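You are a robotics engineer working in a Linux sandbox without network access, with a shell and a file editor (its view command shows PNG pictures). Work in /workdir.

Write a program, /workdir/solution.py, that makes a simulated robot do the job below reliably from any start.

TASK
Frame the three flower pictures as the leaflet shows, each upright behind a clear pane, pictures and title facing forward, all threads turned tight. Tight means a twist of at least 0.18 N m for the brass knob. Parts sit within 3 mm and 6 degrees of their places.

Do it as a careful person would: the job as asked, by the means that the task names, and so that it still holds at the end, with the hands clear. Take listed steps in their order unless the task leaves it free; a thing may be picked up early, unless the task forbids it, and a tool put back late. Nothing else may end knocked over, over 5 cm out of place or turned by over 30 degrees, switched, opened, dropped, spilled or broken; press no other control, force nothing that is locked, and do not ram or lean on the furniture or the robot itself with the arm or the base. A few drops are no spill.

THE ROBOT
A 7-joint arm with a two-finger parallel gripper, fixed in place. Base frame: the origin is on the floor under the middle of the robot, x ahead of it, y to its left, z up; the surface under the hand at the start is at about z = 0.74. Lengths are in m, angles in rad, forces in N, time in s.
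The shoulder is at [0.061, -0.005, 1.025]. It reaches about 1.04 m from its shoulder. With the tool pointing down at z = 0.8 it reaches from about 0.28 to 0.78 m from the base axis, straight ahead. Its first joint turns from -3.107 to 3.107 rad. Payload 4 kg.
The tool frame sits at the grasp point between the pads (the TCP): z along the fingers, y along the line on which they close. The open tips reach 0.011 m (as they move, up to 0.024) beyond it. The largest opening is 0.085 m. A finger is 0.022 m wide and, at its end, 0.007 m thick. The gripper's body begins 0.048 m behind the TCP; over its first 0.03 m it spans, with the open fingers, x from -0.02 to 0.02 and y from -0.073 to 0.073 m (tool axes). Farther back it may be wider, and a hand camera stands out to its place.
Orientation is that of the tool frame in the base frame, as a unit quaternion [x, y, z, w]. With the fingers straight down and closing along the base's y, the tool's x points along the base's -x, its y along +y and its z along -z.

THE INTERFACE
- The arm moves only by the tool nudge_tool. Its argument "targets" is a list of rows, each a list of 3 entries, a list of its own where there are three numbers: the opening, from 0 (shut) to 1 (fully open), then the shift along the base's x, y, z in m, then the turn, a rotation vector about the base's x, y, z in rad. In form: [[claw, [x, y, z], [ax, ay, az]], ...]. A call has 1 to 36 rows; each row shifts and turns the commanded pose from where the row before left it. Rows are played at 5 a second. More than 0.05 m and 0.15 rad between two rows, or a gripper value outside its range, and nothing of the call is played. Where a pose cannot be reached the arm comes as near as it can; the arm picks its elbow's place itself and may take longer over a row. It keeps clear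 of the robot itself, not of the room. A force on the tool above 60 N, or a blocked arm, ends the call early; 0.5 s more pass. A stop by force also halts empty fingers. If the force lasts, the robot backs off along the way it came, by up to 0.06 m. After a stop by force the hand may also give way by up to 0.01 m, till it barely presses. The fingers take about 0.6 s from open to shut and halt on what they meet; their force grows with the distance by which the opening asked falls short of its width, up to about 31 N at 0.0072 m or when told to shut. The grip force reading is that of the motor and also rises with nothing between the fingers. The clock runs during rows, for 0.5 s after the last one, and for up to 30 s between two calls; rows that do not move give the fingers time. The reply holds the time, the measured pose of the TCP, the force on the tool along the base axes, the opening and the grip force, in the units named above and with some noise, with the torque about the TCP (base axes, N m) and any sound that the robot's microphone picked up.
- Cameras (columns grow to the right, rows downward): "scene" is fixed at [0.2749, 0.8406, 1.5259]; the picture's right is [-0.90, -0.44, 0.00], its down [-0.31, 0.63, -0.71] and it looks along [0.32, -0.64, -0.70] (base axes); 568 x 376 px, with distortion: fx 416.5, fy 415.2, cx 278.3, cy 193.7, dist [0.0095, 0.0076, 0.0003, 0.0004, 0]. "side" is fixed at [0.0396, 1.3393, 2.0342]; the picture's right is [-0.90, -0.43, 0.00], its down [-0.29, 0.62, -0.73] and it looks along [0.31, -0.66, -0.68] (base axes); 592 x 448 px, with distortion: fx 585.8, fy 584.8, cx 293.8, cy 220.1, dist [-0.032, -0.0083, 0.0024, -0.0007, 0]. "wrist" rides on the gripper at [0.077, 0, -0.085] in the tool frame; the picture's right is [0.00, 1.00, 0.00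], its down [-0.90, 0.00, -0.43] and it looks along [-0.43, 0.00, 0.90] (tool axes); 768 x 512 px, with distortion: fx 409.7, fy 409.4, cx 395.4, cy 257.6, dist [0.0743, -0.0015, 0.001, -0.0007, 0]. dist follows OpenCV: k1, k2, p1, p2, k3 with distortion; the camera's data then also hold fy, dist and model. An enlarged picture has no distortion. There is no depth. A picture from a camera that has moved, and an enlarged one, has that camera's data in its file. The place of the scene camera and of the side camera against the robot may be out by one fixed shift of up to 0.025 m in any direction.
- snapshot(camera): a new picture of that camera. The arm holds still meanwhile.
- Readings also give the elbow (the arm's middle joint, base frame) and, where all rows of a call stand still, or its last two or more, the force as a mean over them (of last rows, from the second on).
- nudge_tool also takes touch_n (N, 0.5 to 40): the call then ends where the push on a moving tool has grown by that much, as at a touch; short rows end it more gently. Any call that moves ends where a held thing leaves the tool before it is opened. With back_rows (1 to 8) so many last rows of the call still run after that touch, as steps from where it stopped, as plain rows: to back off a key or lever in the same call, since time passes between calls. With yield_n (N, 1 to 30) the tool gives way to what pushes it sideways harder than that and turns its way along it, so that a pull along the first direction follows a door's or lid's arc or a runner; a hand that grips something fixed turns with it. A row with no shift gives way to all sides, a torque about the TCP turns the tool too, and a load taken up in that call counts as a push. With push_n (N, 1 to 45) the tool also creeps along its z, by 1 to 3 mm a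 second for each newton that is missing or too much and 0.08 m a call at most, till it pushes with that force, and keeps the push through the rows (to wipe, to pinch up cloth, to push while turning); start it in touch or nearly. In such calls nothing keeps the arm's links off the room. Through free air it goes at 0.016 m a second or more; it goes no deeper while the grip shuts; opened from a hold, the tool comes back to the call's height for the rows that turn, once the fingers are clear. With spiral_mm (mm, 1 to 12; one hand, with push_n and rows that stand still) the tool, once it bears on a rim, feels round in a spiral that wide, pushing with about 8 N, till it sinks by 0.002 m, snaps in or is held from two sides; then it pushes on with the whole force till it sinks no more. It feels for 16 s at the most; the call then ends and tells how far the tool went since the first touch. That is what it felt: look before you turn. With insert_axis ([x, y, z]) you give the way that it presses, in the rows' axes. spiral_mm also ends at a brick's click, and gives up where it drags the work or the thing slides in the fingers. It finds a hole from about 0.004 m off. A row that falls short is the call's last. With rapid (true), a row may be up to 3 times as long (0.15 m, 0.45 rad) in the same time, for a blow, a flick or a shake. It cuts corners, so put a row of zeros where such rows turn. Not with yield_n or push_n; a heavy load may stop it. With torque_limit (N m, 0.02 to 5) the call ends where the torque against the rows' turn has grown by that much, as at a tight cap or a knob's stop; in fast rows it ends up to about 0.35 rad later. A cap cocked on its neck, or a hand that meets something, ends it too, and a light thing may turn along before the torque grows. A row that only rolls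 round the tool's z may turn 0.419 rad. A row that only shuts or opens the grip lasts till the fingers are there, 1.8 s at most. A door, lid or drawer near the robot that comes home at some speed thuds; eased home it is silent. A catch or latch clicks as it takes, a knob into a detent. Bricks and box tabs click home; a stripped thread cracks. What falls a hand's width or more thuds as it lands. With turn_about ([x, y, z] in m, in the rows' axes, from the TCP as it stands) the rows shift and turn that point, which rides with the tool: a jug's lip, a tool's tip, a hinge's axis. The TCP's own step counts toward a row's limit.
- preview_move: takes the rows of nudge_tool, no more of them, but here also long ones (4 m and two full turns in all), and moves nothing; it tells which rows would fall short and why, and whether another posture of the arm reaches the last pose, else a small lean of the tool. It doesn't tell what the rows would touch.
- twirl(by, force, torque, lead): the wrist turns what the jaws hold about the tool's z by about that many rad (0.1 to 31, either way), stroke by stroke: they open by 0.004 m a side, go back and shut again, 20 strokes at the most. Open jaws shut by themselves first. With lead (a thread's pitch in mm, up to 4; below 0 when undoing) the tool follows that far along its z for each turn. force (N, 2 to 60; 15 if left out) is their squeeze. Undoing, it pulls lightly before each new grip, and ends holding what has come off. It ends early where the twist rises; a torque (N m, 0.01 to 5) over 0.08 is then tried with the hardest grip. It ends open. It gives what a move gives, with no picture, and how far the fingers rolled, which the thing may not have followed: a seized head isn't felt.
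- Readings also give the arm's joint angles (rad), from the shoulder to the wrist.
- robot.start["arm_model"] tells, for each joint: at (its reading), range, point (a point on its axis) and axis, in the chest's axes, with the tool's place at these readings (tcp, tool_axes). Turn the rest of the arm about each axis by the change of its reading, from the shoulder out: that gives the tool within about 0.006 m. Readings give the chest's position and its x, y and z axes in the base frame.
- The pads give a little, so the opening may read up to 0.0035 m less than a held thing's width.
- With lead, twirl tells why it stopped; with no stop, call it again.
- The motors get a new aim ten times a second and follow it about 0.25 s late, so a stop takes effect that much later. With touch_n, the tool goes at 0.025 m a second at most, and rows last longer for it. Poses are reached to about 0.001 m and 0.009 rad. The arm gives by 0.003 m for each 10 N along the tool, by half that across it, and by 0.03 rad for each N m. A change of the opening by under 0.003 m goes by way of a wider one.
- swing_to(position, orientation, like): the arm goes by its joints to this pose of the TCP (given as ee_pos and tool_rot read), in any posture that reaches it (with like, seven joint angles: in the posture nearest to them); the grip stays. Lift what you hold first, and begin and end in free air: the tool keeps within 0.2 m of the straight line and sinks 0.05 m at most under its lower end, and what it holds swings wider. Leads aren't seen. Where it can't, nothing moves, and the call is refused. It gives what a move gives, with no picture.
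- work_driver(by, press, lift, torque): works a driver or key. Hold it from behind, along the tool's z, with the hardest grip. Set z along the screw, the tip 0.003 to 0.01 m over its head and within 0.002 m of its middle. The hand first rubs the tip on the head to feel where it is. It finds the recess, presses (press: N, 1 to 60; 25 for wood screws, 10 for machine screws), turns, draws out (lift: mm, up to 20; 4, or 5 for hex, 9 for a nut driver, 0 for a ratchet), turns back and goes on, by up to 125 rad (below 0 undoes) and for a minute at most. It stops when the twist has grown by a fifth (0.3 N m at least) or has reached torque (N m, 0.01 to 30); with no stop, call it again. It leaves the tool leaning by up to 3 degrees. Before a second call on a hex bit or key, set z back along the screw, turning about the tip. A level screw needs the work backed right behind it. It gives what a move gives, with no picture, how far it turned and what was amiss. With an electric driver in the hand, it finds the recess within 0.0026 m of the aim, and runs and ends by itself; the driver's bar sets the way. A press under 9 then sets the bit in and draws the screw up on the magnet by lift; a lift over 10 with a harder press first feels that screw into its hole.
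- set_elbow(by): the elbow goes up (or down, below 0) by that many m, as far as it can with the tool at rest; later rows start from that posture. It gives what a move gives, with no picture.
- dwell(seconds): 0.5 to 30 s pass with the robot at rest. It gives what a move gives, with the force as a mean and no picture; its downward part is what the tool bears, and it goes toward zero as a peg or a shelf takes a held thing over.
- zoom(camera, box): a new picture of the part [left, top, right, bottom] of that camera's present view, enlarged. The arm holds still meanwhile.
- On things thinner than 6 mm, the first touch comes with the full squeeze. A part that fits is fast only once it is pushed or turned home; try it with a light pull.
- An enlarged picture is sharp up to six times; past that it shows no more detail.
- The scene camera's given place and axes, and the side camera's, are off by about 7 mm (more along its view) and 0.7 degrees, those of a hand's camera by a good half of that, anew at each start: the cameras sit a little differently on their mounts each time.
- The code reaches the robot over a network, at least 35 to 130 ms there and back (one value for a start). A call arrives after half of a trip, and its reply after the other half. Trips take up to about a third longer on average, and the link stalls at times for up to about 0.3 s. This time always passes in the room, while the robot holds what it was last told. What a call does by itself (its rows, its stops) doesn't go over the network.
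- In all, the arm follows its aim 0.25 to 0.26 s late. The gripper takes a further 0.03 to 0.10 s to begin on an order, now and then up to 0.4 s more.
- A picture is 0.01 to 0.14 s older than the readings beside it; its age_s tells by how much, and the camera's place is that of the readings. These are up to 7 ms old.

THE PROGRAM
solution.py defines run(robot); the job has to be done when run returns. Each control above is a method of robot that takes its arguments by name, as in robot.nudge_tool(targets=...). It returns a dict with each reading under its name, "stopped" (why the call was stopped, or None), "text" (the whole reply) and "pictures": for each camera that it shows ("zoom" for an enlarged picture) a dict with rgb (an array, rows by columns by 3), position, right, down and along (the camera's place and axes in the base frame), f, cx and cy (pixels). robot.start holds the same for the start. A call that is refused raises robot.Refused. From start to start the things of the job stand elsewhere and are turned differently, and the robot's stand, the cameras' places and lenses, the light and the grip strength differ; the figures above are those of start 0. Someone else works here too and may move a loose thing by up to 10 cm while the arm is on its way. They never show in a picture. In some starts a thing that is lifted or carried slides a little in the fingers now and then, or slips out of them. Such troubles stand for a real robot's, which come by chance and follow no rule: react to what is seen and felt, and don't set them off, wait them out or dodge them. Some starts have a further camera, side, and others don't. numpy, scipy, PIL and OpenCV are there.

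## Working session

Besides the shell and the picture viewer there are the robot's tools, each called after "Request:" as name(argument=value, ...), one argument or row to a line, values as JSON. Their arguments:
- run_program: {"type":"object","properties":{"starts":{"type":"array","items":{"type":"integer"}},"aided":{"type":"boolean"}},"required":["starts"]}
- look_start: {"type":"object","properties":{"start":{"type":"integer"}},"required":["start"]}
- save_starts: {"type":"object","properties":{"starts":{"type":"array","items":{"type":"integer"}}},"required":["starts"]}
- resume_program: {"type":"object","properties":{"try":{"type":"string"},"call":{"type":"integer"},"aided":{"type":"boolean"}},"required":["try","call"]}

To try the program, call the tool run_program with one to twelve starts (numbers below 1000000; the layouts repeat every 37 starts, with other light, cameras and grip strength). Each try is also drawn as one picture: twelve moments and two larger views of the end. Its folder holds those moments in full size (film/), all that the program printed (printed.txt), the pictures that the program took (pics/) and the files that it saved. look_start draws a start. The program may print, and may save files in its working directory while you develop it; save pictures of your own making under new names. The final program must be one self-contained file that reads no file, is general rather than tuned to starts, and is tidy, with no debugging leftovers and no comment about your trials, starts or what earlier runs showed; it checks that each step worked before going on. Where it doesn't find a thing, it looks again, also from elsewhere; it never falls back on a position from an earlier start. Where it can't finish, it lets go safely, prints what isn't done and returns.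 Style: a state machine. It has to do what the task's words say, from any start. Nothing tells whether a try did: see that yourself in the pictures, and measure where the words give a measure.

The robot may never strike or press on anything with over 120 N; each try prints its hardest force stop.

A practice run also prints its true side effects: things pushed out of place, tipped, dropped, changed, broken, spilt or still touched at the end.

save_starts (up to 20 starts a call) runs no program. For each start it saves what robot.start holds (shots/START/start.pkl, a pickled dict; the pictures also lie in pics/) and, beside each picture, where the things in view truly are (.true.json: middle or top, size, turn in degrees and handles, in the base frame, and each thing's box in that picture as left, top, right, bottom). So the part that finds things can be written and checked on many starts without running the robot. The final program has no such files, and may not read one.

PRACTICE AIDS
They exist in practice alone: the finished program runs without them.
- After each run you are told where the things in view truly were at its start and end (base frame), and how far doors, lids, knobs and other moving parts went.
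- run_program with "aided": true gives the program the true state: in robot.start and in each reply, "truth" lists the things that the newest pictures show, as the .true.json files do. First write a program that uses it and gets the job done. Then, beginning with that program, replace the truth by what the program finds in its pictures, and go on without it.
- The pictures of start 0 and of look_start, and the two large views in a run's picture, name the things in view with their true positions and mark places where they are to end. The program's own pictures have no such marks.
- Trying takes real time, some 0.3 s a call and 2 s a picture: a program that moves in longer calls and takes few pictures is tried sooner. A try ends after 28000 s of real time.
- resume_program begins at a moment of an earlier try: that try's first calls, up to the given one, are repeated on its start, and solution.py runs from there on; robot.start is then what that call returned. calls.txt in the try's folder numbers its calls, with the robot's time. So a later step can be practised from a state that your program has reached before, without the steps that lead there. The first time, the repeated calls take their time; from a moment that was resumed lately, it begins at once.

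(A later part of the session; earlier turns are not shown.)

```bash
cd /workdir && cat src/e_room.py
```

```text
# ---------------------------------------------------------------------------------- finding the board and the leaflet

BOARD_LEVEL = 0.752     # about; the survey measures it
BOARD_MIDDLE = np.array([(BOARD_SPAN[0] + BOARD_SPAN[1]) / 2, 0])


def find_board(views, shoulder):
    """The board's rough pose and how well it matches: a warm board on a cool table, with a dark foot on it."""
    cell = 0.008
    x, y, _ = plane(pose(), 0, BOARD_MIDDLE, (0.195, 0.435), cell).transpose(2, 0, 1)
    pattern = np.zeros((*x.shape, 3), np.float32)
    for (x0, x1, y0, y1), tint in ((BOARD_SPAN, (0.3, 0.66, -0.13)), (FOOT_SPAN, (-0.3, 0.5, 0.2))):
        pattern[(x > x0) & (x < x1) & (y > y0) & (y < y1)] = tint
    points = plane(pose(), BOARD_LEVEL, shoulder[:2] + (0.4, 0), (1.05, 1.05), cell)
    total, count = 0, 0
    for view in views:
        tints, seen = tints_at(view, points)
        total, count = total + tints * seen[..., None], count + seen[..., None]
    image = total / np.maximum(count, 1)
    image = (image - np.median(image[count[..., 0] > 0], axis=0)) * (count > 0)
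    weights = np.array([0.4, 1, 2], np.float32)
    image, size = np.clip(image * weights, -0.7, 0.7).astype(np.float32), np.array(image.shape[1::-1])
    best = (0.0, pose())
    for degrees in range(0, 360, 2):
        back = cv2.getRotationMatrix2D(((size - 1) / 2).tolist(), degrees, 1)
        turned = cv2.warpAffine(image, back, size.tolist(), flags=cv2.INTER_LINEAR | cv2.WARP_INVERSE_MAP)
        _, match, _, corner = cv2.minMaxLoc(cv2.matchTemplate(turned, pattern * weights, cv2.TM_CCOEFF_NORMED))
        column, row = back @ (*(corner + (np.array(x.shape[::-1]) - 1) / 2), 1)
        board = shifted(turn(Z, degrees), points[0, 0] + (row * cell, column * cell, 0)) @ pose((*-BOARD_MIDDLE, 0))
        if match > best[0] and apply(inverse(board), shoulder)[0] < BOARD_SPAN[0]:
            best = (match, board)
    return best


def find_leaflet(views, board):
    """The leaflet's pose in the board's frame and by how much its white margin stands out."""
    x0, x1, y0, y1 = LEAFLET_SPAN
    rims = [np.vstack([np.linspace((a, c, 0), (b, d, 0), 10) for a, b, c, d in (
        (x0 + 0.02, x1 - 0.02, y0 - out, y0 - out), (x0 + 0.02, x1 - 0.02, y1 + out, y1 + out),
        (x0 - out, x0 - out, y0 + 0.02, y1 - 0.02), (x1 + out, x1 + out, y0 + 0.02, y1 - 0.02))])
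        for out in (-0.006, 0.007)]
    shifts = plane(pose(), 0, (BOARD_SPAN[1] + 0.11, 0), (0.12, 0.25), 0.006).reshape(-1, 1, 3)
    best = (-np.inf, pose())
    for degrees in range(-30, 31, 2):
        lean, total, count = turn(Z, degrees) @ LEAFLET_LEAN, 0, 0
        for view in views:
            (inner, seen), (outer, too) = (tints_at(view, apply(board, apply(lean, rim) + shifts)) for rim in rims)
            total, count = total + np.clip(inner - outer, -0.3, 0.3)[..., 0] * (seen & too), count + (seen & too)
        contrast = (total / np.maximum(count, 1)).mean(1)
        if contrast.max() > best[0]:
            best = (contrast.max(), shifted(lean, shifts[contrast.argmax(), 0]))
    return best


# ---------------------------------------------------------------------------------- the table top

SEEN = 0.55             # the share of its outline that must lie on edges for a thing to count as seen
CLEARLY_SEEN = 0.75
READ = 0.8              # how well a front must match
IN_STAND = [0.001, 0.002, 0.0003, 0.002, 0.005, 0.005]      # by how much a thing may be off: shifts, then turns
ON_TABLE = [0.004, 0.004, 0.0003, 0.002, 0.002, 0.03]
ON_ITS_FACE = [0.0003, 0.002, 0.002, 0.02, 0.003, 0.003]
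REGION = dict(middle=(-0.05, 0), reach=(0.28, 0.50))    # where on the table parts are looked for


@dataclass(eq=False)
class Part:
    kind: Kind
    pose: np.ndarray
    place: Place = None     # set once the part sits in it
    unread: bool = False    # for a sheet whose front has not been seen, so that its top is not known

    @property
    def solid(self):
        return self.kind.solid.at(self.pose)

    @property
    def in_stand(self):
        return bool(self.kind.stands) and abs(self.pose[2, 2]) > 0.99


def extent(kind, where):
    """Half of the part's length along each axis of the frame in which its pose is given."""
    if kind is KNOB and where[2, 2] < 0.7:
        return np.array([0.015, 0.0125, 0.012])
    return np.abs(where[:3, :3]) @ kind.size / 2


def rests(kind, lie, spot):
    """How a part may rest about a spot of the board's frame: flat on board or table, or aslant over the board's edge."""
    half = extent(kind, lie)
    corners = Boxes.of_size(2 * half).at(spot).corners()[0, :, :2]
    beyond = np.c_[BOARD_SPAN[::2] - corners, corners - BOARD_SPAN[1::2]]
    edge = beyond.max(0).argmax()
    flat, overhang, poses = shifted(spot, half[2] * Z) @ lie, beyond[:, edge].max(), []
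    if beyond.mean(0).max() < 0.006:
        poses.append(flat)
    if beyond.min(0).max() > -0.012:
        poses.append(shifted(flat, TABLE_LEVEL * Z))
    if overhang > 0.016 and beyond[:, edge].min() < 0 and kind is not KNOB:
        outward = (-X, -Y, X, Y)[edge]
        hinge = pose(spot[:3, 3] - beyond[:, edge].mean() * outward)
        poses.append(hinge @ turn(np.cross(Z, outward), np.degrees(np.arcsin(-TABLE_LEVEL / overhang))) @ inverse(hinge) @ flat)
    return poses


def look_alikes(kind, where):
    """This pose and those near it: a sheet may lean in its slot, and a lying post has many parallel edges."""
    if kind.stands and abs(where[2, 2]) > 0.99:
        sole = pose(kind.lower_end * np.sign(where[2, 2]))
        return [where @ sole @ turn(Y, lean) @ inverse(sole) for lean in (0, -2, 2, -4, 4)]
    if kind is not POST or abs(where[2, 2]) > 0.5:
        return [where]
    rolled = where @ turn(Z, 90)
    rolled = shifted(rolled, (extent(kind, rolled) - extent(kind, where)) * Z)
    return [shifted(lying, aside * np.cross(Z, where[:3, 2])) for lying in (where, rolled) for aside in (0, -0.004, 0.004, -0.008, 0.008)]


def likeness(stuff, tints):
    """From -1 to 1: how much these tints, taken against the board's, look like the stuff."""
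    _, warmth, purple = np.moveaxis(tints, -1, 0)
    amount = (purple + 0.27 * warmth) / 0.15 if stuff == "walnut" else np.minimum(warmth / 0.5, -purple / 0.25)
    return 2 * np.clip(amount, 0, 1) - 1


def picture_match(view, where, blockers, front):
    """Up to 1: how well the colours on the front of a sheet match those of a picture."""
    z, y = np.meshgrid(np.linspace(0.042, -0.042, 36), np.linspace(0.038, -0.038, 30), indexing="ij")
    points = apply(where, np.stack([0 * y - 0.0015, y, z], -1))
    seen = view.sees(points.reshape(-1, 3), view.hand + blockers.apart_from(where)).reshape(6, 6, 5, 6).all((1, 3))
    if seen.mean() < 0.6:
        return 0.0
    patches = tints_at(view, points)[0].reshape(6, 6, 5, 6, 3).mean((1, 3))[seen][:, 1:]
    patches -= patches.mean(0)
    return patches.ravel() @ unit((front[seen] - front[seen].mean(0)).ravel()) / np.hypot(np.linalg.norm(patches), 0.3)


def title_match(view, where, blockers):
    """Up to 1: how much the front of the plate is mottled with letters along its upper half, and plain below."""
    z, y = np.meshgrid((0.0053, 0.0038, 0.0023, -0.0033, -0.0043, -0.0053), np.linspace(0.027, -0.027, 108), indexing="ij")
    points = apply(where, np.stack([0 * y - 0.0015, y, z], -1))
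    seen = view.sees(points.reshape(-1, 3), view.hand + blockers.apart_from(where)).reshape(2, -1)
    if seen[0].mean() < 0.5:
        return 0.0
    light = tints_at(view, points)[0][..., 0]
    ripple = np.abs(light - cv2.blur(light, (13, 1))).reshape(2, -1)
    letters, below = (np.median(band[visible]) if visible.mean() > 0.5 else 0.0 for band, visible in zip(ripple, seen))
    return letters / np.hypot(letters, 0.008 + below)


class Room:
    """What is known of the things on the table."""

    def __init__(self, board, leaflet):
        self.board = self.foot = board
        self.leaflet = leaflet      # in the board's frame
        self.tint = None            # the board's
        self.parts = []
        self.unknown = []           # poses of sheets in stands that have not been told apart yet
        self.doubtful = []          # parts that were not seen well enough
        self.tried = []             # places to which a part has been brought
        self.tumbled = set()        # the kinds of which a part has been dropped
        self.random = np.random.default_rng(0)

    def things(self, without=None):
        """All that stands on the board or the table."""
        leaflet = LEAFLET.solid.grown(0.009).at(self.board @ self.leaflet)
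        return sum((p.solid for p in self.parts if p is not without), FOOT_BODY.at(self.foot) + leaflet)

    def obstacles(self, without=None):
        return GROUND.at(self.board) + (STANDS.at(self.board) + self.things(without)).grown(0.001)

    def blockers(self, without=None, frame=True):
        """What hides edges."""
        ground = (GROUND[1:] + STANDS).grown(-0.001).at(self.board)
        return sum((p.solid for p in self.parts if p is not without and p.kind is not PANE and (frame or not p.place)),
                   ground + FOOT_BODY.grown(-0.0008).at(self.foot) if frame else ground)

    def masks(self):
        """What hides the ground or could be taken for a part."""
        things = STANDS.at(self.board) + FOOT_BODY.at(self.foot) + LEAFLET.solid.at(self.board @ self.leaflet)
        things = sum((FERN.solid.at(where) for where in self.unknown), things)
        return sum((p.solid for p in self.parts if p.kind is not PANE), things).grown(0.0015)

    def missing(self):
        return Counter(place.kind for place in PLACES) - Counter(part.kind for part in self.parts)

    def target(self, place):
        return self.foot @ place.pose

    def unfilled(self):
        return [place for place in PLACES if all(part.place is not place for part in self.parts)]

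    def loose(self, *kinds):
        return [part for part in self.parts if part.kind in kinds and part.place is None]

    def before(self, place):
        """The room as it will be when the first place of this kind has its turn."""
        room, turn_of = copy.copy(self), [p.kind for p in PLACES].index(place.kind)
        room.parts = [Part(p.kind, self.target(p), p) for p in PLACES[:turn_of]] + self.loose(*(p.kind for p in PLACES[turn_of:]))
        return room

    def level(self, where):
        """The board's axes at a pose's position."""
        return pose(where[:3, 3], self.board[:3, :3])

    # Measuring the board and the foot.

    def measure(self, views):
        """Fits the board, the foot and the wrist camera's mounting; gives the share seen."""
        where, _ = fit_outline(PLAIN_FIXTURE, self.board, views, [0.01] * 3 + [0.0005, 0.0005, 0.03],
                               [0.014, 0.01, 0.008, 0.006, 0.004, 0.003, 0.002, 0.0015],
                               mount_spread=[0.004] * 3 + [0.005] * 3)
        self.board, share = fit_outline(FIXTURE, where, views, [0.003] * 3 + [0.0005, 0.0005, 0.005],
                                        [0.0015, 0.001, 0.001], mount_spread=[0.002] * 3 + [0.003] * 3)
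        self.foot, leaflet = self.board, self.board @ self.leaflet
        leaflet, seen = fit_outline(LEAFLET, leaflet, views, [0.01, 0.01, 0.001, 0.005, 0.02, 0.03],
                                    [0.014, 0.01, 0.006, 0.004, 0.003, 0.002], self.blockers(), self.level(leaflet))
        note("leaflet", seen, off(self.board @ self.leaflet, leaflet, self.level(leaflet)))
        if seen > CLEARLY_SEEN:
            self.leaflet = inverse(self.board) @ leaflet
        samples = [tints_at(view, plane(self.board, 0, BOARD_MIDDLE, (0.16, 0.4), 0.01), self.masks()) for view in views]
        self.tint = np.median(np.vstack([tints[seen] for tints, seen in samples]), axis=0)
        return share

    def frame(self):
        """The foot with the parts that sit on it, as one shape."""
        places = [p.place for p in self.parts if p.place and p.kind is not PANE]
        outlines = [p.kind.outline + np.r_[p.pose[:3, 3], 0, 0, 0, 0] for p in places if p.kind.stuff == "walnut"]
        return Shape(np.vstack([FOOT.outline, *outlines]), sum((p.kind.solid.at(p.pose) for p in places), FOOT.solid))

    def fit_foot(self, views, tries=1):
        """The foot's pose and the share seen; after the first try it is sought ever farther from where it was."""
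        frame, blockers, fits = self.frame(), self.blockers(frame=False), []
        spread = np.array([0.005, 0.005, 0, 0, 0, 0.03])
        for far in np.linspace(0, 3, tries):
            start = max(fits, key=lambda fit: fit[1])[0] if len(fits) % 2 else self.foot
            reaches = ([0.01, 0.006, 0.004] if far else []) + [0.003, 0.002, 0.001]
            fits.append(fit_outline(frame, start @ twist(far * spread * self.random.uniform(-1, 1, 6)), views, spread, reaches, blockers))
            if fits[-1][1] > CLEARLY_SEEN:
                break
        where, share = max(fits, key=lambda fit: fit[1])
        return fit_outline(Shape(FOOT.outline, frame.solid), where, views, spread / 5, [0.001] * 2, blockers)[0], share

    def slide_to(self, where):
        """How far the outer rods would move if the foot went to this pose."""
        return max(np.linalg.norm(apply(where, y * Y) - apply(self.foot, y * Y)) for y in (-ROD_Y, ROD_Y))

    def move_foot(self, where):
        for part in self.parts:
            if part.place:
                part.pose = where @ inverse(self.foot) @ part.pose
        self.foot = where

    # Finding parts.

    def take_stock(self, views, least_share, focus):
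        """Adds the missing parts that the views show."""
        self.doubtful = []
        self.find_standing(views)
        self.find_placed(views, least_share)
        for kind in (RAIL, POST, KNOB):
            if kind in self.missing():
                self.find_lying(kind, views, least_share)
        for kind in (*FRONTS, PANE, PLATE):
            if kind in self.missing() and len(views) >= (14 if focus is None else 4):
                self.find_fallen(kind, views, least_share, focus)

    def refit(self, part, view):
        """The pose of a loose part that is seen from near, and the share seen."""
        def fit(start):
            flat = part.kind.stands and not part.in_stand
            return fit_outline(part.kind, start, [view], ON_ITS_FACE if flat else IN_STAND if part.in_stand else ON_TABLE,
                               [0.004, 0.003, 0.002, 0.001, 0.001], self.blockers(part), None if flat else self.level(start))

        seen, share = fit(part.pose)
        if share < 0.65:
            other, better = max(map(fit, look_alikes(part.kind, part.pose)), key=lambda found: found[1])
            note("other?", share, better, off(seen, other, self.level(seen)))
            if better > share + 0.18:
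                return other, better
        return seen, share

    def fit_upright(self, kind, start, views, without=None):
        """Fits a part that stands about so, and may sit too high."""
        return fit_outline(kind, start, views, [0.001, 0.001, 0.004, 0.01, 0.01, 0.03], [0.003, 0.002, 0.001, 0.001],
                           self.blockers(without))

    def find_placed(self, views, least_share):
        """A part that was lost on the way to its place may sit in it, or be stuck part of the way in."""
        for place in self.tried:
            if place.kind in self.missing() and place in self.unfilled():
                kind, target = place.kind, self.target(place)
                fits = [self.fit_upright(kind, shifted(target, rise * Z), views) for rise in np.arange(0, place.entry + 0.003, 0.005)]
                where, share = max(fits, key=lambda fit: fit[1] + 0.15 * place.seats(target, fit[0]))
                note("placed?", kind.name, round(share, 2), off(target, where))
                if len(views) > 1 and share > least_share and np.linalg.norm((where - target)[:2, 3]) < 0.004:
                    self.parts.append(Part(kind, target, place) if place.seats(target, where) else Part(kind, where))

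    def free_stands(self, kind, without=None):
        poses = [self.board @ pose((x, y, kind.size[2] / 2)) for x, y in kind.stands]
        return [where for where in poses if all(distance(where, p.pose) > 0.015 for p in self.parts if p is not without)]

    def standing(self, kind, views):
        """For each stand that is not known to be taken: the pose of such a sheet in it, and whether one shows there."""
        blockers, fits = self.blockers(), []
        for stand in self.free_stands(kind):
            leans = [fit_outline(kind, start, views, IN_STAND, [0.002, 0.0015, 0.001], blockers) for start in look_alikes(kind, stand)]
            where, _ = max(leans, key=lambda fit: fit[1] - 0.5 * angle(fit[0], stand))
            fits.append((best_share(kind, where, views, blockers), where))
        note("standing", kind.name, [(round(share, 2), round(float(np.degrees(angle(w, self.board))))) for share, w in fits])
        return [(where, share > 0.45) for share, where in sorted(fits, key=lambda fit: -fit[0])]

    def find_standing(self, views):
        """Pictures are told by their fronts; once they are all known, the other sheets of their size are panes."""
        if PLATE in self.missing() and PLATE not in self.tumbled:
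            self.parts += [Part(PLATE, where) for where, shows in self.standing(PLATE, views) if shows]
        sheets = self.standing(PANE, views) if self.missing().keys() & {PANE, *FRONTS} else []
        matches = [(*self.front(kind, where, views), kind, where) for where, _ in sheets for kind in FRONTS]
        note("fronts", [(round(float(m[0]), 2), m[2].name[:4]) for m in sorted(matches, key=lambda match: -match[0])[:5]])
        for match, turned, kind, where in sorted(matches, key=lambda found: -found[0]):
            if match > READ and kind in self.missing():
                self.parts.append(Part(kind, turned))
                sheets = [sheet for sheet in sheets if sheet[0] is not where]
        self.unknown = [where for where, shows in sheets if shows]
        if not self.missing().keys() & FRONTS.keys():
            self.parts += [Part(PANE, where) for where in self.unknown[:self.missing()[PANE]]]
            self.unknown = []

    def front(self, kind, where, views):
        """How well, up to 1, the views show this kind's front on a sheet, and the sheet's pose turned to suit it."""
        blockers, best = self.blockers(), (0.0, where)
        for turned, view in itertools.product(where @ np.array(HALF_TURNS), views):
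            if -turned[:3, 0] @ unit(view.eye - turned[:3, 3]) > (0.45 if kind is PLATE else 0.2):
                match = title_match(view, turned, blockers) if kind is PLATE else picture_match(view, turned, blockers, FRONTS[kind])
                best = max(best, (match, turned), key=lambda found: found[0])
        return best

    def likely_spots(self, kind, lie, views):
        """Where in the board's frame, and turned how, the views show a patch of the part's stuff and size."""
        cell, half, masks = 0.003, extent(kind, lie), self.masks()
        points, total, count = plane(pose(), half[2], cell=cell, **REGION), 0, 0
        for view in views:
            tints, seen = tints_at(view, apply(self.board, points), masks)
            total, count = total + likeness(kind.stuff, tints - self.tint) * seen, count + seen
        image = (total / np.maximum(count, 1)).astype(np.float32)
        offsets = plane(pose(), 0, (0, 0), [np.hypot(*half[:2]) + 0.016] * 2, cell)
        turns = [turn(Z, degrees) for degrees in np.linspace(0, 180, round(8 + 500 * half[:2].max()), endpoint=False)]
        scores = []
        for yaw in turns:
            beyond = (np.abs(apply(inverse(yaw), offsets)[..., :2]) - half[:2]).max(-1)
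            inner, ring = beyond < 0, (beyond > 0.004) & (beyond < 0.014)
            scores.append(cv2.filter2D(image, -1, np.float32(inner / inner.sum() - 0.5 * ring / ring.sum()),
                                       borderType=cv2.BORDER_CONSTANT))
        score, yaws = np.max(scores, axis=0), np.argmax(scores, axis=0)
        peaks = np.argwhere((score == cv2.dilate(score, np.ones((11, 11)))) & (score > 0.4))
        return [(score[i, j], shifted(turns[yaws[i, j]], points[i, j] * (1, 1, 0))) for i, j in peaks]

    def looks_like(self, kind, where, views):
        """From -1 to 1: how much the views show the part's stuff along its middle."""
        axis = np.eye(3)[kind.size.argmax()] * kind.size.max()
        middle = circle(0.008 * Z, 0.007, 15)[:, :3] if kind is KNOB else np.linspace(-0.4 * axis, 0.4 * axis, 15)
        points, masks, values = apply(where, middle), self.masks(), []
        for view in views:
            tints = view.sample(view.log, view.project(points)[None])[0] @ TINTS
            values += list(likeness(kind.stuff, tints - self.tint)[view.sees(points, masks + view.hand)])
        return sum(values) / (len(values) + 3)

    def find_lying(self, kind, views, least_share):
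        spots = [(score, lie, spot) for lie in kind.lies for score, spot in self.likely_spots(kind, lie, views)]
        fits = []
        for score, lie, spot in sorted(spots, key=lambda found: -found[0])[:20]:
            spins = range(0, 360, 45) if kind is KNOB and lie[2, 2] < 0.7 else [0]
            for start in (self.board @ rest for degrees in spins for rest in rests(kind, lie, spot @ turn(Z, degrees))):
                if any(share > CLEARLY_SEEN and not kind.solid.at(where).clear_of(kind.solid.at(start), 0)
                       for where, share in fits) or self.looks_like(kind, start, views) < 0.1:
                    continue
                fits.append(self.fit_lying(kind, start, views, [0.008, 0.006, 0.004, 0.003, 0.002, 0.001]))
                note("  cand", kind.name, round(float(score), 2), apply(inverse(self.board), start[:3, 3]), start[2, :3], round(fits[-1][1], 2), off(start, fits[-1][0], self.level(start)), self.looks_like(kind, start, views), self.looks_like(kind, fits[-1][0], views)) if LOUD else 0
        for where, share in sorted(fits, key=lambda fit: -fit[1]):
            if share > 0.4 and kind in self.missing() and kind.solid.at(where).gap(self.obstacles()[2:]) > -0.012 \
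                    and self.looks_like(kind, where, views) > 0.3:
                where, share = max((self.fit_lying(kind, start, views, [0.003, 0.002, 0.001, 0.001])
                                    for start in look_alikes(kind, where)), key=lambda fit: fit[1])
                share = (share + best_share(kind, where, views, self.blockers())) / 2
                note("found" if share > least_share else "weak", kind.name, round(share, 2), apply(inverse(self.board), where[:3, 3]))
                (self.parts if share > least_share else self.doubtful).append(Part(kind, where))

    def fit_lying(self, kind, start, views, reaches):
        """Fits a part that rests about so. One that lies flat stays flat."""
        aslant = 0.3 < np.abs(start[:3, :3].T @ self.board[:3, 2]).max() < 0.9999 and kind is not KNOB
        spread = [0.006, 0.006] + ([0.003, 0.1, 0.1] if aslant else [0, 0, 0]) + [0.004 / extent(kind, start).max()]
        return fit_outline(kind, start, views, spread, reaches, self.blockers(), self.level(start))

    def find_fallen(self, kind, views, least_share, focus):
        """Looks for a sheet that has come to rest anyhow. A front that does not show is taken to face away."""
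        near = self.board[:3, 3] if focus is None else focus
        views = sorted(views[-8:], key=lambda view: -view.sees(plane(self.level(pose(near)), 0, (0, 0), (0.1, 0.1), 0.05).reshape(-1, 3), view.hand).sum())[:6]
        things, fits = self.things(), []
        for start in self.likely_sheets(kind, [view.edge_map for view in views], near, 0.55 if focus is None else 0.3):
            if all(distance(start, where) > 0.005 for where, _ in fits):
                where, share = fit_outline(kind, start, views, [0.004] * 3 + [0.06] * 3, [0.005, 0.003, 0.002, 0.001, 0.001], self.blockers())
                solid = kind.solid.at(where)
                note("  fallen?", share, apply(inverse(self.board), where[:3, 3]), where[2, :3], solid.gap(things), solid.gap(self.obstacles())) if LOUD else 0
                if solid.gap(things) > -0.003 and solid.gap(self.obstacles()) < 0.002:
                    fits.append((where, (share + best_share(kind, where, views, self.blockers())) / 2))
        note("fallen", kind.name, [(round(s, 2), apply(inverse(self.board), w[:3, 3]), w[2, :3].round(2)) for w, s in sorted(fits, key=lambda fit: -fit[1])[:3]])
        if fits:
            where, share = max(fits, key=lambda fit: fit[1])
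            match, turned = (1.0, where) if kind is PANE else self.front(kind, where, views)
            if match < READ:
                eye = np.mean([view.eye for view in views], axis=0)
                turned = max(where @ np.array(HALF_TURNS), key=lambda a: a[:3, 0] @ (eye - a[:3, 3]) + a[2, 2])
            note("front", match)
            (self.parts if share > least_share else self.doubtful).append(Part(kind, turned, unread=match < READ))

    def likely_sheets(self, kind, maps, near, reach):
        """Rough poses of a sheet that has one of the straight edges in the views for a side, the best first."""
        things, ground = self.things(), GROUND.grown(-0.003).at(self.board)
        edges = edges_in_space(maps, self.board[2, 3] + np.arange(TABLE_LEVEL, 0.17, 0.003), (0.018, kind.size.max() + 0.004),
                               lambda points: np.linalg.norm((points - near)[:, :2], axis=1) < reach)
        known, found = (things + STANDS.at(self.board)).grown(0.002), []
        for start, stop in [edge[1:] for edge in edges if known.hold(np.linspace(*edge[1:], 5)).mean() < 0.7][:80]:
            poses = sheets_along(kind.size, start, stop)
            poses = poses[~ground.hold(sheet_corners(kind.size, poses).reshape(-1, 3)).reshape(-1, 4).any(1)]
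            support = sheet_support(maps, kind.size, poses)
            free = (i for i in np.argsort(-support)[:40] if kind.solid.at(poses[i]).gap(things) > -0.003)
            found += [(support[i], poses[i]) for i in itertools.islice(free, 1)]
        return [where for _, where in sorted(found, key=lambda item: -item[0])[:25]]

    def loose_near(self, part):
        """The part and the loose ones that lie round it."""
        return [part] + [p for p in self.parts if p is not part and not p.place and not p.kind.stands
                         and np.linalg.norm((p.pose - part.pose)[:2, 3]) < 0.1]

    def hiding_places(self, focus):
        """Patches worth looking at for the missing parts: their middles, normals and weights."""
        missing, patches = self.missing(), []
        if missing.keys() - {PANE, PLATE, *FRONTS} or focus is not None:
            for point in plane(self.board, 0.015, cell=0.03, **REGION).reshape(-1, 3):
                outside = np.abs(apply(inverse(self.board), point)[:2] - BOARD_MIDDLE) - (0.2, 0.41)
                near = 0 if focus is None else 8 * np.exp(-np.sum((point - focus)[:2] ** 2) / 0.12 ** 2)
                patches.append((point, Z, (1 if outside.max() < 0 else 0.2) + near))
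        patches += [(corner, Z, 40) for part in self.doubtful if part.kind in missing
                    for corner in part.kind.solid.at(shifted(part.pose, 0.002 * Z)).corners().reshape(-1, 3)[:8]]
        patches += [(corner, Z, 30) for place in self.unfilled() if place.kind in missing and place in self.tried
                    for corner in place.kind.solid.at(shifted(self.target(place), 0.002 * Z)).corners()[0, 1::2]]
        stands = self.unknown if missing.keys() & FRONTS.keys() and self.unknown else []
        stands = stands or [where for kind in missing if kind.stands for where in self.free_stands(kind)]
        for where, side, y, z in itertools.product(stands, (-1, 1), (-0.03, 0.03), (-0.03, 0.04)):
            patches.append((apply(where, np.array([side * 0.003, y, z])), side * where[:3, 0], 12 if side < 0 else 1))
        return [np.array(column) for column in zip(*patches)]

    # Places for putting a part down.

    def spots(self, part):
        """Free stands or free places on the board, each with a cost."""
        kind, obstacles, found = part.kind, self.obstacles(part)[2:], []
        low, high = np.array(BOARD_SPAN[::2]) + 0.008, np.array(BOARD_SPAN[1::2]) - 0.008
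        random, rests = np.random.default_rng(0), kind.lies if kind.stands else kind.alike
        for _ in range(2500):
            rest = turn(Z, 15 * random.integers(24)) @ rests[random.integers(len(rests))]
            half = extent(kind, rest)
            xy = random.uniform(low, high)
            if (xy - half[:2] > low).all() and (xy + half[:2] < high).all():
                spot = self.board @ shifted(rest, (*xy, half[2]))
                gap = kind.solid.at(spot).gap(obstacles)
                if gap > 0.012:
                    found.append((spot, 15 * (0.03 - gap)))
            if len(found) == 120:
                break
        if not kind.stands:
            return found
        turns = HALF_TURNS if kind is PANE or part.unread else HALF_TURNS[:2]
        return [(spot, cost + 1.5) for spot, cost in found] \
            + [(where @ turned, 0.0) for where in self.free_stands(kind, part) for turned in turns]
```

```bash
cd /workdir && cat src/f_plan.py
```

```text
# ---------------------------------------------------------------------------------- planning

STANDOFF = 0.07         # from here the hand looks at a part before it goes in
LIFT = 0.03
NARROW_PLAY = 0.006     # for the fingers, where a part lies close to something
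REGRASP_COST = 1.5
EARLY_COST = 1.0
TROUBLE_COST = 1.2      # of a pose of the tool like one at which a step has failed


@dataclass(eq=False)
class Transfer:
    """One pick and put: with the part seen as turned by alike, the hand takes it by grasp and brings it to target."""
    part: Part
    alike: np.ndarray
    grasp: Grasp
    target: np.ndarray
    place: Place            # None where the part is only put down
    fall: float
    cost: float

    @property
    def pick(self):
        return self.part.pose @ self.alike @ self.grasp.tool

    @property
    def entry(self):
        return self.place.entry if self.place else self.part.kind.slot_depth * (abs(self.target[2, 2]) > 0.5)


def backed(tool, by):
    return tool @ pose(-by * Z)


class Planner:
    """Chooses among the grasps for one part."""

    def __init__(self, arm, room, part, troubles=(), grasps=None):
        self.arm, self.room, self.part, self.kind, self.troubles = arm, room, part, part.kind, troubles
        self.obstacles = room.obstacles(part)
        self.grasps = grasps or self.kind.grasps
        self.tools = np.array([g.tool for g in self.grasps])
        self.costs = np.array([g.cost for g in self.grasps])
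        self.checked = {}

    def strain(self, where, rise, among=slice(None)):
        tools = where @ self.tools[among]
        strain = np.max([self.arm.strain(t) for t in (tools, backed(tools, STANDOFF), pose(rise * Z) @ tools)], axis=0)
        return strain + sum(TROUBLE_COST * ((np.abs(tools - trouble) * (1, 1, 1, 8)).max((1, 2)) < 0.2)
                            for trouble in self.troubles)

    def has_room(self, where, index):
        """Whether the hand can come and go for this grasp."""
        key = (where.tobytes(), index)
        if key not in self.checked:
            grasp = self.grasps[index]
            tool, spare = where @ grasp.tool, 0.4 * (grasp.play - NARROW_PLAY)
            poses = [backed(tool, by) for by in (0, 0.02, 0.045, STANDOFF)] + [shifted(tool, LIFT * Z)]
            self.checked[key] = (hand(grasp.width, spare).at(tool).clear_of(self.obstacles, 0.0012)
                                 and hand(grasp.opening, spare).at(poses).clear_of(self.obstacles, 0.0012)
                                 and hand(grasp.opening, 0.001).at(grasp.tool).clear_of(self.kind.solid, 0.0012))
        return self.checked[key]

    def endings(self, place):
        """The grasps that can set the part into its place, the best first: their indices, costs and the part's falls."""
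        target = self.room.target(place)
        costs = self.costs + [self.kind.tilt_cost(g) for g in self.grasps] + self.strain(target, place.entry + 0.035)
        falls = np.full(len(costs), np.inf)
        for index in np.flatnonzero(np.isfinite(costs)):
            falls[index] = next((fall for fall in np.arange(0, self.kind.fall + 0.001, 0.004)
                                 if self.has_room(shifted(target, (fall - 0.002) * Z), index)), np.inf)
        costs += 8 * falls
        indices = np.argsort(costs)[:np.isfinite(costs).sum()]
        return indices, costs[indices], falls[indices]

    def best(self, where, indices, costs):
        """The cheapest of these grasps with which the part can be taken from where: (cost, alike, rank)."""
        totals = np.array([costs + self.strain(where @ alike, LIFT, indices) for alike in self.kind.alike])
        for flat in np.argsort(totals, axis=None)[:np.isfinite(totals).sum()]:
            which, rank = np.unravel_index(flat, totals.shape)
            if self.has_room(where @ self.kind.alike[which], indices[rank]):
                return totals[which, rank], self.kind.alike[which], rank
        return np.inf, None, None

    def transfer(self, place):
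        """The next pick and put towards the place: straight there, or by way of a spot for a new grip."""
        indices, costs, falls = self.endings(place)
        cost, alike, rank = self.best(self.part.pose, indices, costs)
        straight = None if alike is None else Transfer(self.part, alike, self.grasps[indices[rank]],
                                                       self.room.target(place), place, falls[rank], cost)
        if cost < costs.min(initial=np.inf) + REGRASP_COST:
            return straight
        return self.detour(self.onward(place), cost) or straight

    def onward(self, place):
        """A function that tells what it costs to bring the part from a spot to its place, or the least that it can."""
        indices, costs, _ = self.endings(place)

        def cost(spot, least):
            if least:
                return min(np.min(costs + self.strain(spot @ alike, LIFT, indices), initial=np.inf) for alike in self.kind.alike)
            return self.best(spot, indices, costs)[0]
        return cost

    def detour(self, onward, limit=np.inf):
        """The pick and put to the spot that is best with the cost of going on from it, if that is under the limit."""
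        strains = self.strain(self.part.pose, LIFT)
        firsts = np.array([i for i in np.flatnonzero(np.isfinite(strains)) if self.has_room(self.part.pose, i)], int)
        options, chosen = [], None
        for spot, extra in self.room.spots(self.part) if len(firsts) else ():
            first = self.costs[firsts] + strains[firsts] + self.strain(spot, LIFT, firsts) + REGRASP_COST + extra
            options.append((first.min() + onward(spot, True), first, spot))
        for bound, first, spot in sorted(options, key=lambda option: option[0])[:80]:
            if bound >= limit - 0.1:
                break
            rank = next((r for r in np.argsort(first)[:np.isfinite(first).sum()] if self.has_room(spot, firsts[r])), None)
            total = np.inf if rank is None else first[rank] + onward(spot, False)
            if total < limit:
                limit, chosen = total, Transfer(self.part, pose(), self.grasps[firsts[rank]], spot, None, 0.0, total)
        return chosen

    def parking(self):
        """The best spot for putting the part down with the first grasp, or None."""
        options = [(extra + self.strain(spot, LIFT)[0] + 2 * distance(spot, self.arm.pose), spot)
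                   for spot, extra in self.room.spots(self.part)]
        return next((spot for cost, spot in sorted(options, key=lambda option: option[0])
                     if np.isfinite(cost) and self.has_room(spot, 0)), None)


@functools.cache
def shallow_grasps(kind):
    """Grasps for a sheet that lies on something: the leading corners of the pads only just take its side edges."""
    half, width, grasps = kind.size[2] / 2, kind.size[1], []
    edge = np.arange(-half, half, 0.0005)[:, None] * Z
    points = [(z * Z, 0) for z in (half - 0.012, half - 0.018, 0, 0.018 - half, 0.012 - half)]
    for grasp, depth in itertools.product(grasps_across(Y, width, points, ((0, 0),)), (0.003, 0.0002, -0.0008)):
        along, _, inward = grasp.tool[0, :3]
        if abs(inward) < 0.6 or grasp.tilt % 10:
            continue
        tool = shifted(grasp.tool, (depth - 0.011 * abs(along)) * np.sign(inward) * X)
        x, _, z = apply(inverse(tool), edge).T
        contact = 0.0005 * np.sum((np.abs(x) < 0.011) & (z < tip_reach(width) + max(0.0015 - depth, 0) / abs(inward)))
        if contact >= 0.0025:
            grasps.append(Grasp(tool, width, grasp.tilt, 1 + 0.003 / contact - 150 * depth, NARROW_PLAY, 0.0055 - depth))
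    return grasps


def awkward_grasps(part):
    """For a part that the usual grasps cannot get at: narrow ones, and ones that only serve to take it elsewhere."""
    kind = part.kind
    grasps = [replace(grasp, play=NARROW_PLAY, cost=grasp.cost + 1) for grasp in kind.grasps]
    if kind.stands:
        return kind.grasps + grasps + shallow_grasps(kind)
    along, up = np.eye(3)[kind.size.argmax()], np.eye(3)[np.abs(part.pose[2, :3]).argmax()]
    if kind not in (RAIL, POST) or along @ up:
        return grasps
    up = up * np.sign(part.pose[2, :3] @ up)
    across = np.cross(along, up)
    length, width, height = (abs(kind.size @ axis) for axis in (along, across, up))
    for cant, side, tilt in itertools.product((0, -9, 9, -17, 17), (1, -1), range(-60, 61, 10)):
        rotation = (turn(along, cant) @ turn(across, tilt))[:3, :3] @ np.column_stack([side * along, side * across, -up])
        down, slant = apply(turn(along, cant), -up), abs(np.sin(np.radians(cant)))
        level = (width * slant + height * up @ down) / 2 - 0.011 * abs(np.sin(np.radians(tilt)))
        for shift, depth, play in itertools.product(np.linspace(-0.3, 0.3, 7), (0.0035, 0.006, 0.009), (NARROW_PLAY, 0.011)):
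            if depth > 0.004 or abs(tilt) <= 10:
                tips = shift * length * along + (level + depth) * down
                cost = 1 + 0.01 / depth + 0.01 / play + 5 * slant + 20 * length * abs(shift) + abs(tilt) / 100
                grasps.append(Grasp(pose(tips - tip_reach(width) * rotation[:, 2], rotation),
                                    width + 0.6 * height * slant, np.inf, cost, play))
    return grasps


def next_transfer(arm, room, place, troubles):
    """The best pick and put towards filling the place. For a sheet that may be one that only leaves it better placed."""
    parts = room.loose(place.kind)
    for awkward in (False, True):
        options = [Planner(arm, room, part, troubles, awkward and awkward_grasps(part)).transfer(place)
                   for part in parts if not part.unread]
        if any(options):
            return min(filter(None, options), key=lambda option: option.cost)

    def prospect(spot, least):
        hidden = place.kind is not PANE and spot[:3, 0] @ (Z - room.board[:3, 0]) > 0.5
        return 6 * hidden + 3 * abs(spot[2, 0])
    options = (Planner(arm, room, part, troubles, awkward_grasps(part)).detour(prospect) for part in parts if part.kind.stands)
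    return next(filter(None, options), None)


def early_transfer(arm, room, troubles):
    """A pick and put for a part that the hand could hardly get at once the frame stands before it, or None."""
    for part in room.loose(RAIL, KNOB):
        place = next(place for place in PLACES if place.kind is part.kind)
        later = Planner(arm, room.before(place), part)
        plan = later.transfer(place)
        transfer = Planner(arm, room, part, troubles).detour(later.onward(place), plan.cost - EARLY_COST if plan else np.inf)
        if transfer is None and plan is None:
            transfer = Planner(arm, room, part, troubles, awkward_grasps(part)).detour(later.onward(place))
        if transfer:
            return transfer
    return None


# ---------------------------------------------------------------------------------- places to look from

def camera_over(frame, point, away, bearing, tilt):
    """The tool pose from which the wrist camera looks at a point; bearing and tilt are taken in the frame."""
    rotation = (frame @ turn(Z, bearing) @ turn(Y, -tilt))[:3, :3] @ FORWARD
    camera = pose(rotation=rotation) @ CAMERA
    return pose(point - away * camera[:3, 2] - camera[:3, 3], rotation)


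def stance(arm, obstacles, frame, point, away, bearing, tilt):
    """The easy pose that comes nearest to looking at a point of the frame in this way."""
    options = []
    for farther, aside, steeper in itertools.product((0, -0.05, 0.05), range(-60, 61, 15), range(-45, 46, 15)):
        tool = camera_over(frame, apply(frame, np.array(point)), away + farther, bearing + aside, tilt - steeper)
        options.append((abs(farther) / 0.1 + abs(aside) / 40 + abs(steeper) / 40 + arm.strain(tool), tool))
    for cost, tool in sorted(options, key=lambda option: option[0]):
        if np.isfinite(cost) and hand(arm.claw).at(tool).clear_of(obstacles, 0.02):
            return tool
    raise Setback("there is no place to look from")


def shown(view, points, normals, blockers):
    """Which of these patches a view shows from near enough and squarely enough."""
    rays = view.eye - points
    good = (np.linalg.norm(rays, axis=1) < 0.55) & (np.sum(unit(rays) * normals, 1) > 0.5)
    good &= view.inside(view.project(points), 30)
    good[good] = view.sees(points[good], blockers + view.hand.grown(0.004))
    return good


def vantage(arm, room, obstacles, views, points, normals, weights):
    """The easy pose from which the wrist camera shows most of what the views so far have missed."""
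    random, blockers = np.random.default_rng(len(views)), room.blockers()
    weights = weights * 0.25 ** sum(shown(view, points, normals, blockers) for view in views)
    ahead, options = unit((room.board[:3, 3] - arm.shoulder)[:2]), []
    for point in points[random.choice(len(points), 400, p=weights / weights.sum())]:
        bearing = np.degrees(np.arctan2(*(point - arm.shoulder)[1::-1])) + random.uniform(-70, 70)
        tool = camera_over(pose(), point, random.uniform(0.25, 0.42), bearing, random.uniform(-15, 75))
        tool = tool @ pose(-random.uniform(0, 0.1) * X)
        strain, facing = arm.strain(tool), unit((backed(tool, arm.hand_length)[:3, 3] - arm.shoulder)[:2]) @ ahead
        if strain < 1 and facing > 0.3 and hand(arm.claw).at(tool).clear_of(obstacles, 0.02):
            gain = weights[shown(arm.last_view.moved_to(tool), points, normals, blockers)].sum()
            options.append((gain * (1 - 0.4 * strain - 0.3 * distance(tool, arm.pose)), tool))
    if not options:
        raise Setback("there is no place to look from")
    return max(options, key=lambda option: option[0])[1]
```

```bash
cd /workdir && sed -n 1,310p src/g_job.py
```

```text
# ---------------------------------------------------------------------------------- turning a knob

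PITCH = 0.001
THREAD_START = 0.0063   # how far above its seat a knob is when the thread takes it
FIRM, TIGHT = 0.30, 0.21    # N m: the twist aimed at, and the least that will do where the pads slip before that


class Thread:
    """A knob on its rod, turned by rolling the tool, which may lean a little against the rod."""
    SWEEP = 2.4                             # rad to each side of the wrist's middle
    HEAD = (tip_reach(0.025) - 0.007) * Z   # where the knob's head belongs in the tool frame

    def __init__(self, arm, target, height):
        self.arm, self.target, self.height = arm, target, height
        self.width = arm.opening
        self.light_grip = self.width - 0.052 / max(arm.reply["grasp_force"], 20)
        self.level = arm.pose[:3, 1]        # the line on which the fingers close square to the rod
        self.twists = []                    # the highest of each stroke with the hardest grip

    def error(self):
        """From the point between the pads to the knob's head."""
        return apply(self.target, (0.006 + max(self.height, 0.0)) * Z) - apply(self.arm.pose, self.HEAD)

    def wind_back(self, wrist_angle):
        """Lets go, rolls back till the wrist stands at this angle, and centres the fingers on the knob."""
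        arm = self.arm
        arm.grip(self.width + 0.012)
        before = self.error()
        arm.roll(arm.wrist_angle - wrist_angle)
        arm.play([arm.row((before + self.error()) / 2)])
        note("   back", before * 1e3, self.error() * 1e3, arm.wrist_angle)

    def turn_down(self):
        """Turns the knob with a light grip, as far as the wrist goes; tells whether that ended early."""
        arm, before = self.arm, self.arm.pose
        arm.grip(self.light_grip)
        by = max(arm.wrist_angle + self.SWEEP, 0.4)
        stopped = arm.roll(by, shift=-PITCH * by / (2 * np.pi) * Z * (self.height > 0), torque_limit=0.12)
        turned = (turn_between(before, arm.pose) @ before[:3, 2] + 0.5) % (2 * np.pi) - 0.5
        self.height -= PITCH * turned / (2 * np.pi)
        note("   down", by, turned, self.height * 1e3, self.error() * 1e3, arm.reply["wrist_force"], arm.reply["torque"], arm.opening, arm.reply["grasp_force"], stopped)
        return bool(stopped)

    def has_taken(self):
        """Tries with a light pull whether the thread holds the knob."""
        arm, before = self.arm, self.arm.pose
        taken = arm.feel(shifted(before, 0.008 * Z), 3, 0.0015) and distance(before, arm.pose) < 0.004
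        note("pull", taken, off(before, arm.pose, pose(before[:3, 3])), arm.reply["wrist_force"])
        return taken

    def swivel(self, by):
        """Turns the tool about the rod, and gives the twist with which the knob holds against that."""
        arm, count = self.arm, int(abs(by) / 0.14) + 1
        lever = arm.pose[:3, :3] @ self.HEAD
        arm.play([arm.row(spin=by / count * Z)] * count, turn_about=lever.tolist())
        if np.linalg.norm(self.error()) > 0.005:
            raise Setback("the fingers have strayed from the knob")
        return arm.reply["torque"][2] - np.cross(lever, arm.reply["wrist_force"])[2]

    def tighten(self):
        """Turns the knob in small steps with the hardest grip and lets go; gives the highest twist."""
        arm = self.arm
        closing = arm.pose[:3, 1]
        past = np.arctan2(np.cross(self.level, closing) @ arm.pose[:3, 2], self.level @ closing)
        options = arm.wrist_angle + (past + np.pi / 2) % np.pi - np.pi / 2 + np.array([-np.pi, 0, np.pi])
        self.wind_back(options[np.abs(options - 0.2).argmin()])
        square, twists, highest = arm.pose, [], 0.0
        self.swivel(0.32)
        arm.grip(0.0)
        while highest < FIRM and len(twists) < (16 if highest > 0.07 else 6):
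            twists.append(self.swivel(-0.04))
            highest = max(highest, sum(twists[-3:]) / 3)
        note("   firm", np.array(twists), highest, self.error() * 1e3, arm.reply["wrist_force"], arm.reply["torque"], arm.opening)
        arm.grip(self.width + 0.012)
        self.swivel(turn_between(arm.pose, square)[2])
        return highest


# ---------------------------------------------------------------------------------- the job

LOOKING_CLAW = 0.022    # with the fingers so, they hide little and their edges show the camera's mounting
# Ways of looking: the point looked at, its distance, and the tool's bearing and tilt in degrees.
BOARD_LOOKS = (((-0.06, -0.25, 0), 0.40, 0, 25), ((-0.02, 0, 0.02), 0.32, 75, 50), ((-0.06, 0, 0), 0.40, 0, 25),
               ((-0.06, 0.24, 0), 0.40, 15, 30), ((-0.02, 0.02, 0.02), 0.30, -35, 10))
FOOT_LOOKS = (((-0.02, -0.06, 0.05), 0.34, 0, 45), ((-0.02, 0.06, 0.05), 0.34, 45, 45))
ROUND_LOOKS = (((-0.07, 0, 0), 0.36, 0, 25), ((-0.04, -0.08, 0), 0.36, 65, 55), ((-0.09, 0, 0), 0.36, 0, 60),
               ((-0.04, 0.08, 0), 0.36, -65, 55), ((-0.07, 0, 0), 0.36, 0, -10))
FRAME_LOOKS = (((-0.02, 0.03, 0.09), 0.34, 0, 75), ((-0.02, -0.03, 0.09), 0.36, 0, 45))
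LOOSE_THINGS = Boxes.spanning((-0.33, 0.2, -0.5, 0.5, 0, 0.12))     # room kept for parts whose place is not known
DITHER = ((0, 0), (-0.0015, 0), (0.0015, 0), (0, 0.0015), (0, -0.0015))    # along the pads and across them
MOST_EFFORTS = 30       # plans and setbacks on the way to one place
MOST_VIEWS = 24         # in one search
MOST_STROKES = 10       # with the hardest grip, on one knob


class Job:
    """A state machine: each state is a method that does one step, checks it and gives the next state."""

    def __init__(self, robot):
        self.robot = robot
        self.arm = Arm(robot)
        self.room = None
        self.views = []             # of the wrist camera, since things last changed
        self.focus = None           # where a part was lost
        self.transfer = None
        self.held = None            # the held part's pose in the tool frame
        self.misses = 0             # of the opening, with the part that is held
        self.aside = np.zeros(3)    # by which the aim is moved after a miss
        self.foot_in_doubt = False
        self.thread = None          # the knob that is being turned
        self.tight = []             # the places of the knobs that are tight
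        self.troubles = []          # poses of the tool at which a step has failed
        self.faults = []            # what is amiss with the finished frame
        self.efforts = 0
        self.fewest_open = len(PLACES)
        self.reason = None

    def run(self):
        state = self.locate
        while state:
            try:
                state = state()
            except (Setback, self.robot.Refused) as setback:
                state = self.after(setback)

    def after(self, setback):
        self.efforts, self.reason = self.efforts + 1, str(setback)
        return self.recover if self.efforts <= MOST_EFFORTS + 4 * (self.held is not None) else self.give_up

    # Finding things.

    def locate(self):
        """Finds the board and the leaflet roughly."""
        for views in self.overviews():
            match, board = find_board(views, self.arm.shoulder)
            seen, share = fit_outline(PLAIN_FIXTURE, board, views, [0.02] * 3 + [0.01, 0.01, 0.03],
                                      [0.012, 0.008, 0.006, 0.004, 0.003])
            contrast, leaflet = find_leaflet(views, seen)
            note("locate", match, share, contrast, leaflet[:3, 3])
            if match > 0.3 and share > SEEN and contrast > 0.1:
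                self.room = Room(board, leaflet)
                return self.survey
        raise Setback("the framing board and the leaflet were not found")

    def overviews(self):
        """Views of the whole table: from each fixed camera, then from the hand held high."""
        for camera in sorted(self.robot.start["pictures"].keys() - {"wrist"}):
            yield [View(self.robot.snapshot(camera=camera)["pictures"][camera], np.zeros(6))]
        arm, views = self.arm, []
        arm.rise()
        for bearing in (-1.0, -0.35, 0.35, 1.0):
            arm.swing(np.array([bearing, -0.2, 0, 1.3, 0, 1.3, 0]))
            views.append(arm.look())
        yield views

    def look_from(self, tool):
        self.arm.travel(tool, self.wide_berth())
        return self.arm.look()

    def wide_berth(self):
        """Readies the hand for looking, and gives what it has to keep clear of meanwhile."""
        self.arm.claw = LOOKING_CLAW
        return self.room.obstacles() + LOOSE_THINGS.at(self.room.board)

    def look_at(self, frame, looks):
        return [self.look_from(stance(self.arm, self.wide_berth(), frame, *look)) for look in looks]

    def scout(self, count):
        """Takes more views, of the places that those at hand show least."""
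        for _ in range(count):
            self.views.append(self.look_from(vantage(self.arm, self.room, self.wide_berth(), self.views,
                                                     *self.room.hiding_places(self.focus))))

    def survey(self):
        """Measures the board, the foot and the mounting of the wrist camera."""
        room = self.room
        self.views = self.look_at(room.board, BOARD_LOOKS)
        room.board = find_board(self.views, self.arm.shoulder)[1]
        share = room.measure(self.views)
        note("survey", share, self.arm.mount * 1e3, room.tint)
        if share < SEEN:
            self.room = None
            raise Setback("the framing board could not be measured")
        self.scout(3)
        return self.search

    def search(self):
        """Finds the missing parts in the views at hand, or looks for them from more places."""
        room = self.room
        if self.views:
            room.take_stock(self.views, 0.68 if len(self.views) < MOST_VIEWS / 2 else 0.5, self.focus)
        missing = room.missing()
        if not missing:
            self.focus = None
            return self.choose
        self.reason = "not found: " + ", ".join(kind.name for kind in missing)
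        note(self.reason)
        if len(self.views) >= MOST_VIEWS:
            return self.give_up
        if self.focus is not None and len(self.views) < 2 and any(kind.stands for kind in missing):
            self.views += self.look_at(room.level(pose(self.focus)), ROUND_LOOKS)
        else:
            self.scout(2)
        return self.search

    def lose(self, *parts):
        """Forgets where these parts are, so that they are looked for."""
        self.room.parts = [part for part in self.room.parts if part not in parts]
        self.views, self.focus = [], np.r_[parts[0].pose[:2, 3], self.room.board[2, 3] + 0.02] if parts else None

    def check_foot(self):
        """Measures the foot anew from two sides; it lies loose and may have slid."""
        room = self.room
        where, share = room.fit_foot(self.look_at(room.foot, FOOT_LOOKS), 40)
        note("check foot", share, off(room.foot, where))
        if share < SEEN:
            raise Setback("the foot is not where it was")
        if room.slide_to(where) > 0.0008:
            room.move_foot(where)
        self.foot_in_doubt = False
        return self.choose

    # Taking a part.

    def open_places(self):
        return [place for place in PLACES if place in self.room.unfilled() or place.kind is KNOB and place not in self.tight]

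    def choose(self):
        """Plans the next pick and put, in the leaflet's order."""
        arm, room, places = self.arm, self.room, self.open_places()
        if len(places) < self.fewest_open:
            self.fewest_open, self.efforts, self.troubles, arm.wary = len(places), 0, [], False
        if self.efforts > MOST_EFFORTS:
            return self.give_up
        if self.foot_in_doubt:
            return self.check_foot
        if room.missing():
            return self.search
        if not places:
            return self.inspect
        place, self.efforts = places[0], self.efforts + 1
        if place not in room.unfilled():
            return self.reach_for_knob
        early = early_transfer(arm, room, self.troubles) if place is PLACES[0] else None
        self.transfer = t = early or next_transfer(arm, room, place, self.troubles)
        if t is None:
            self.lose(*room.loose(place.kind))
            raise Setback(f"there is no way to take the {place.kind.name}")
        note("plan", "EARLY" if early else "", t.part.kind.name, apply(inverse(room.board), t.part.pose[:3, 3]), "to", apply(inverse(room.board), t.target[:3, 3]), "tilt", t.grasp.tilt, "cost", float(t.cost), "fall", float(t.fall), t.grasp.play)
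        return self.approach

    def approach(self):
        """Goes near the part and sees whether it is still there."""
        arm, room, t = self.arm, self.room, self.transfer
        part, arm.claw = t.part, t.grasp.opening
        self.troubles.append(t.pick)
        arm.travel(backed(t.pick, STANDOFF), room.obstacles(), then=[t.pick, shifted(t.pick, LIFT * Z)])
        view = arm.look()
        seen, share = room.refit(part, view)
        note("seen", share, off(part.pose, seen, room.level(part.pose)))
        if share > SEEN:
            part.pose, planned = seen, part.pose
            if angle(planned, seen) > 0.2:
                self.troubles.pop()
                return self.choose
        elif len(self.troubles) < 3 or share < 0.3:
            self.lose(part)
            self.views = [view]
            raise Setback(f"the {part.kind.name} is not where it was")
        return self.grasp

    def take(self, tool):
        """Goes in by feel and grips the part; backs out again where that fails."""
        arm, t = self.arm, self.transfer
        met = arm.close_in(tool, -tool[:3, 2], (0.045, 0.028, 0.012, 0))
        note("at grasp", met, off(tool, arm.pose), arm.reply["wrist_force"])
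        if not met and t.grasp.press:
            arm.feel(backed(tool, -t.grasp.press), 3, 0.0015)
            note("pressed", off(tool, arm.pose), arm.reply["wrist_force"])
        if not met:
            arm.grip(t.grasp.width - 0.008)
            arm.grip(0.0 if arm.opening > t.grasp.width - 0.004 else arm.claw)
        note("gripped", arm.opening, arm.reply["grasp_force"], off(tool, arm.pose), arm.reply["wrist_force"])
        if not self.holding():
            arm.grip(t.grasp.opening)
            self.lose(*self.room.loose_near(t.part))
            arm.move(backed(tool, STANDOFF), step=0.025)
            raise Setback(f"the fingers missed the {t.part.kind.name}")

    def grasp(self):
        """Grips the part and lifts it."""
        arm, t = self.arm, self.transfer
        self.take(t.pick)
        slip = inverse(arm.pose) @ t.pick
        self.held = twist(np.r_[slip[:3, 3] * (1, 0, 1), turn_between(pose(), slip) * Y]) @ inverse(t.grasp.tool)
        if t.grasp.press:
            arm.play([arm.row(0.004 * Z)])
        self.lift(self.hanging_free(arm.pose, LIFT))
        self.troubles.pop()
        return self.carry

    def holding(self):
        return self.arm.claw == 0 and abs(self.arm.opening - self.transfer.grasp.width) < 0.004

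    def check_hold(self):
        if not self.holding():
            raise Setback(f"the {self.transfer.part.kind.name} slipped out of the fingers")

    @property
    def load(self):
```

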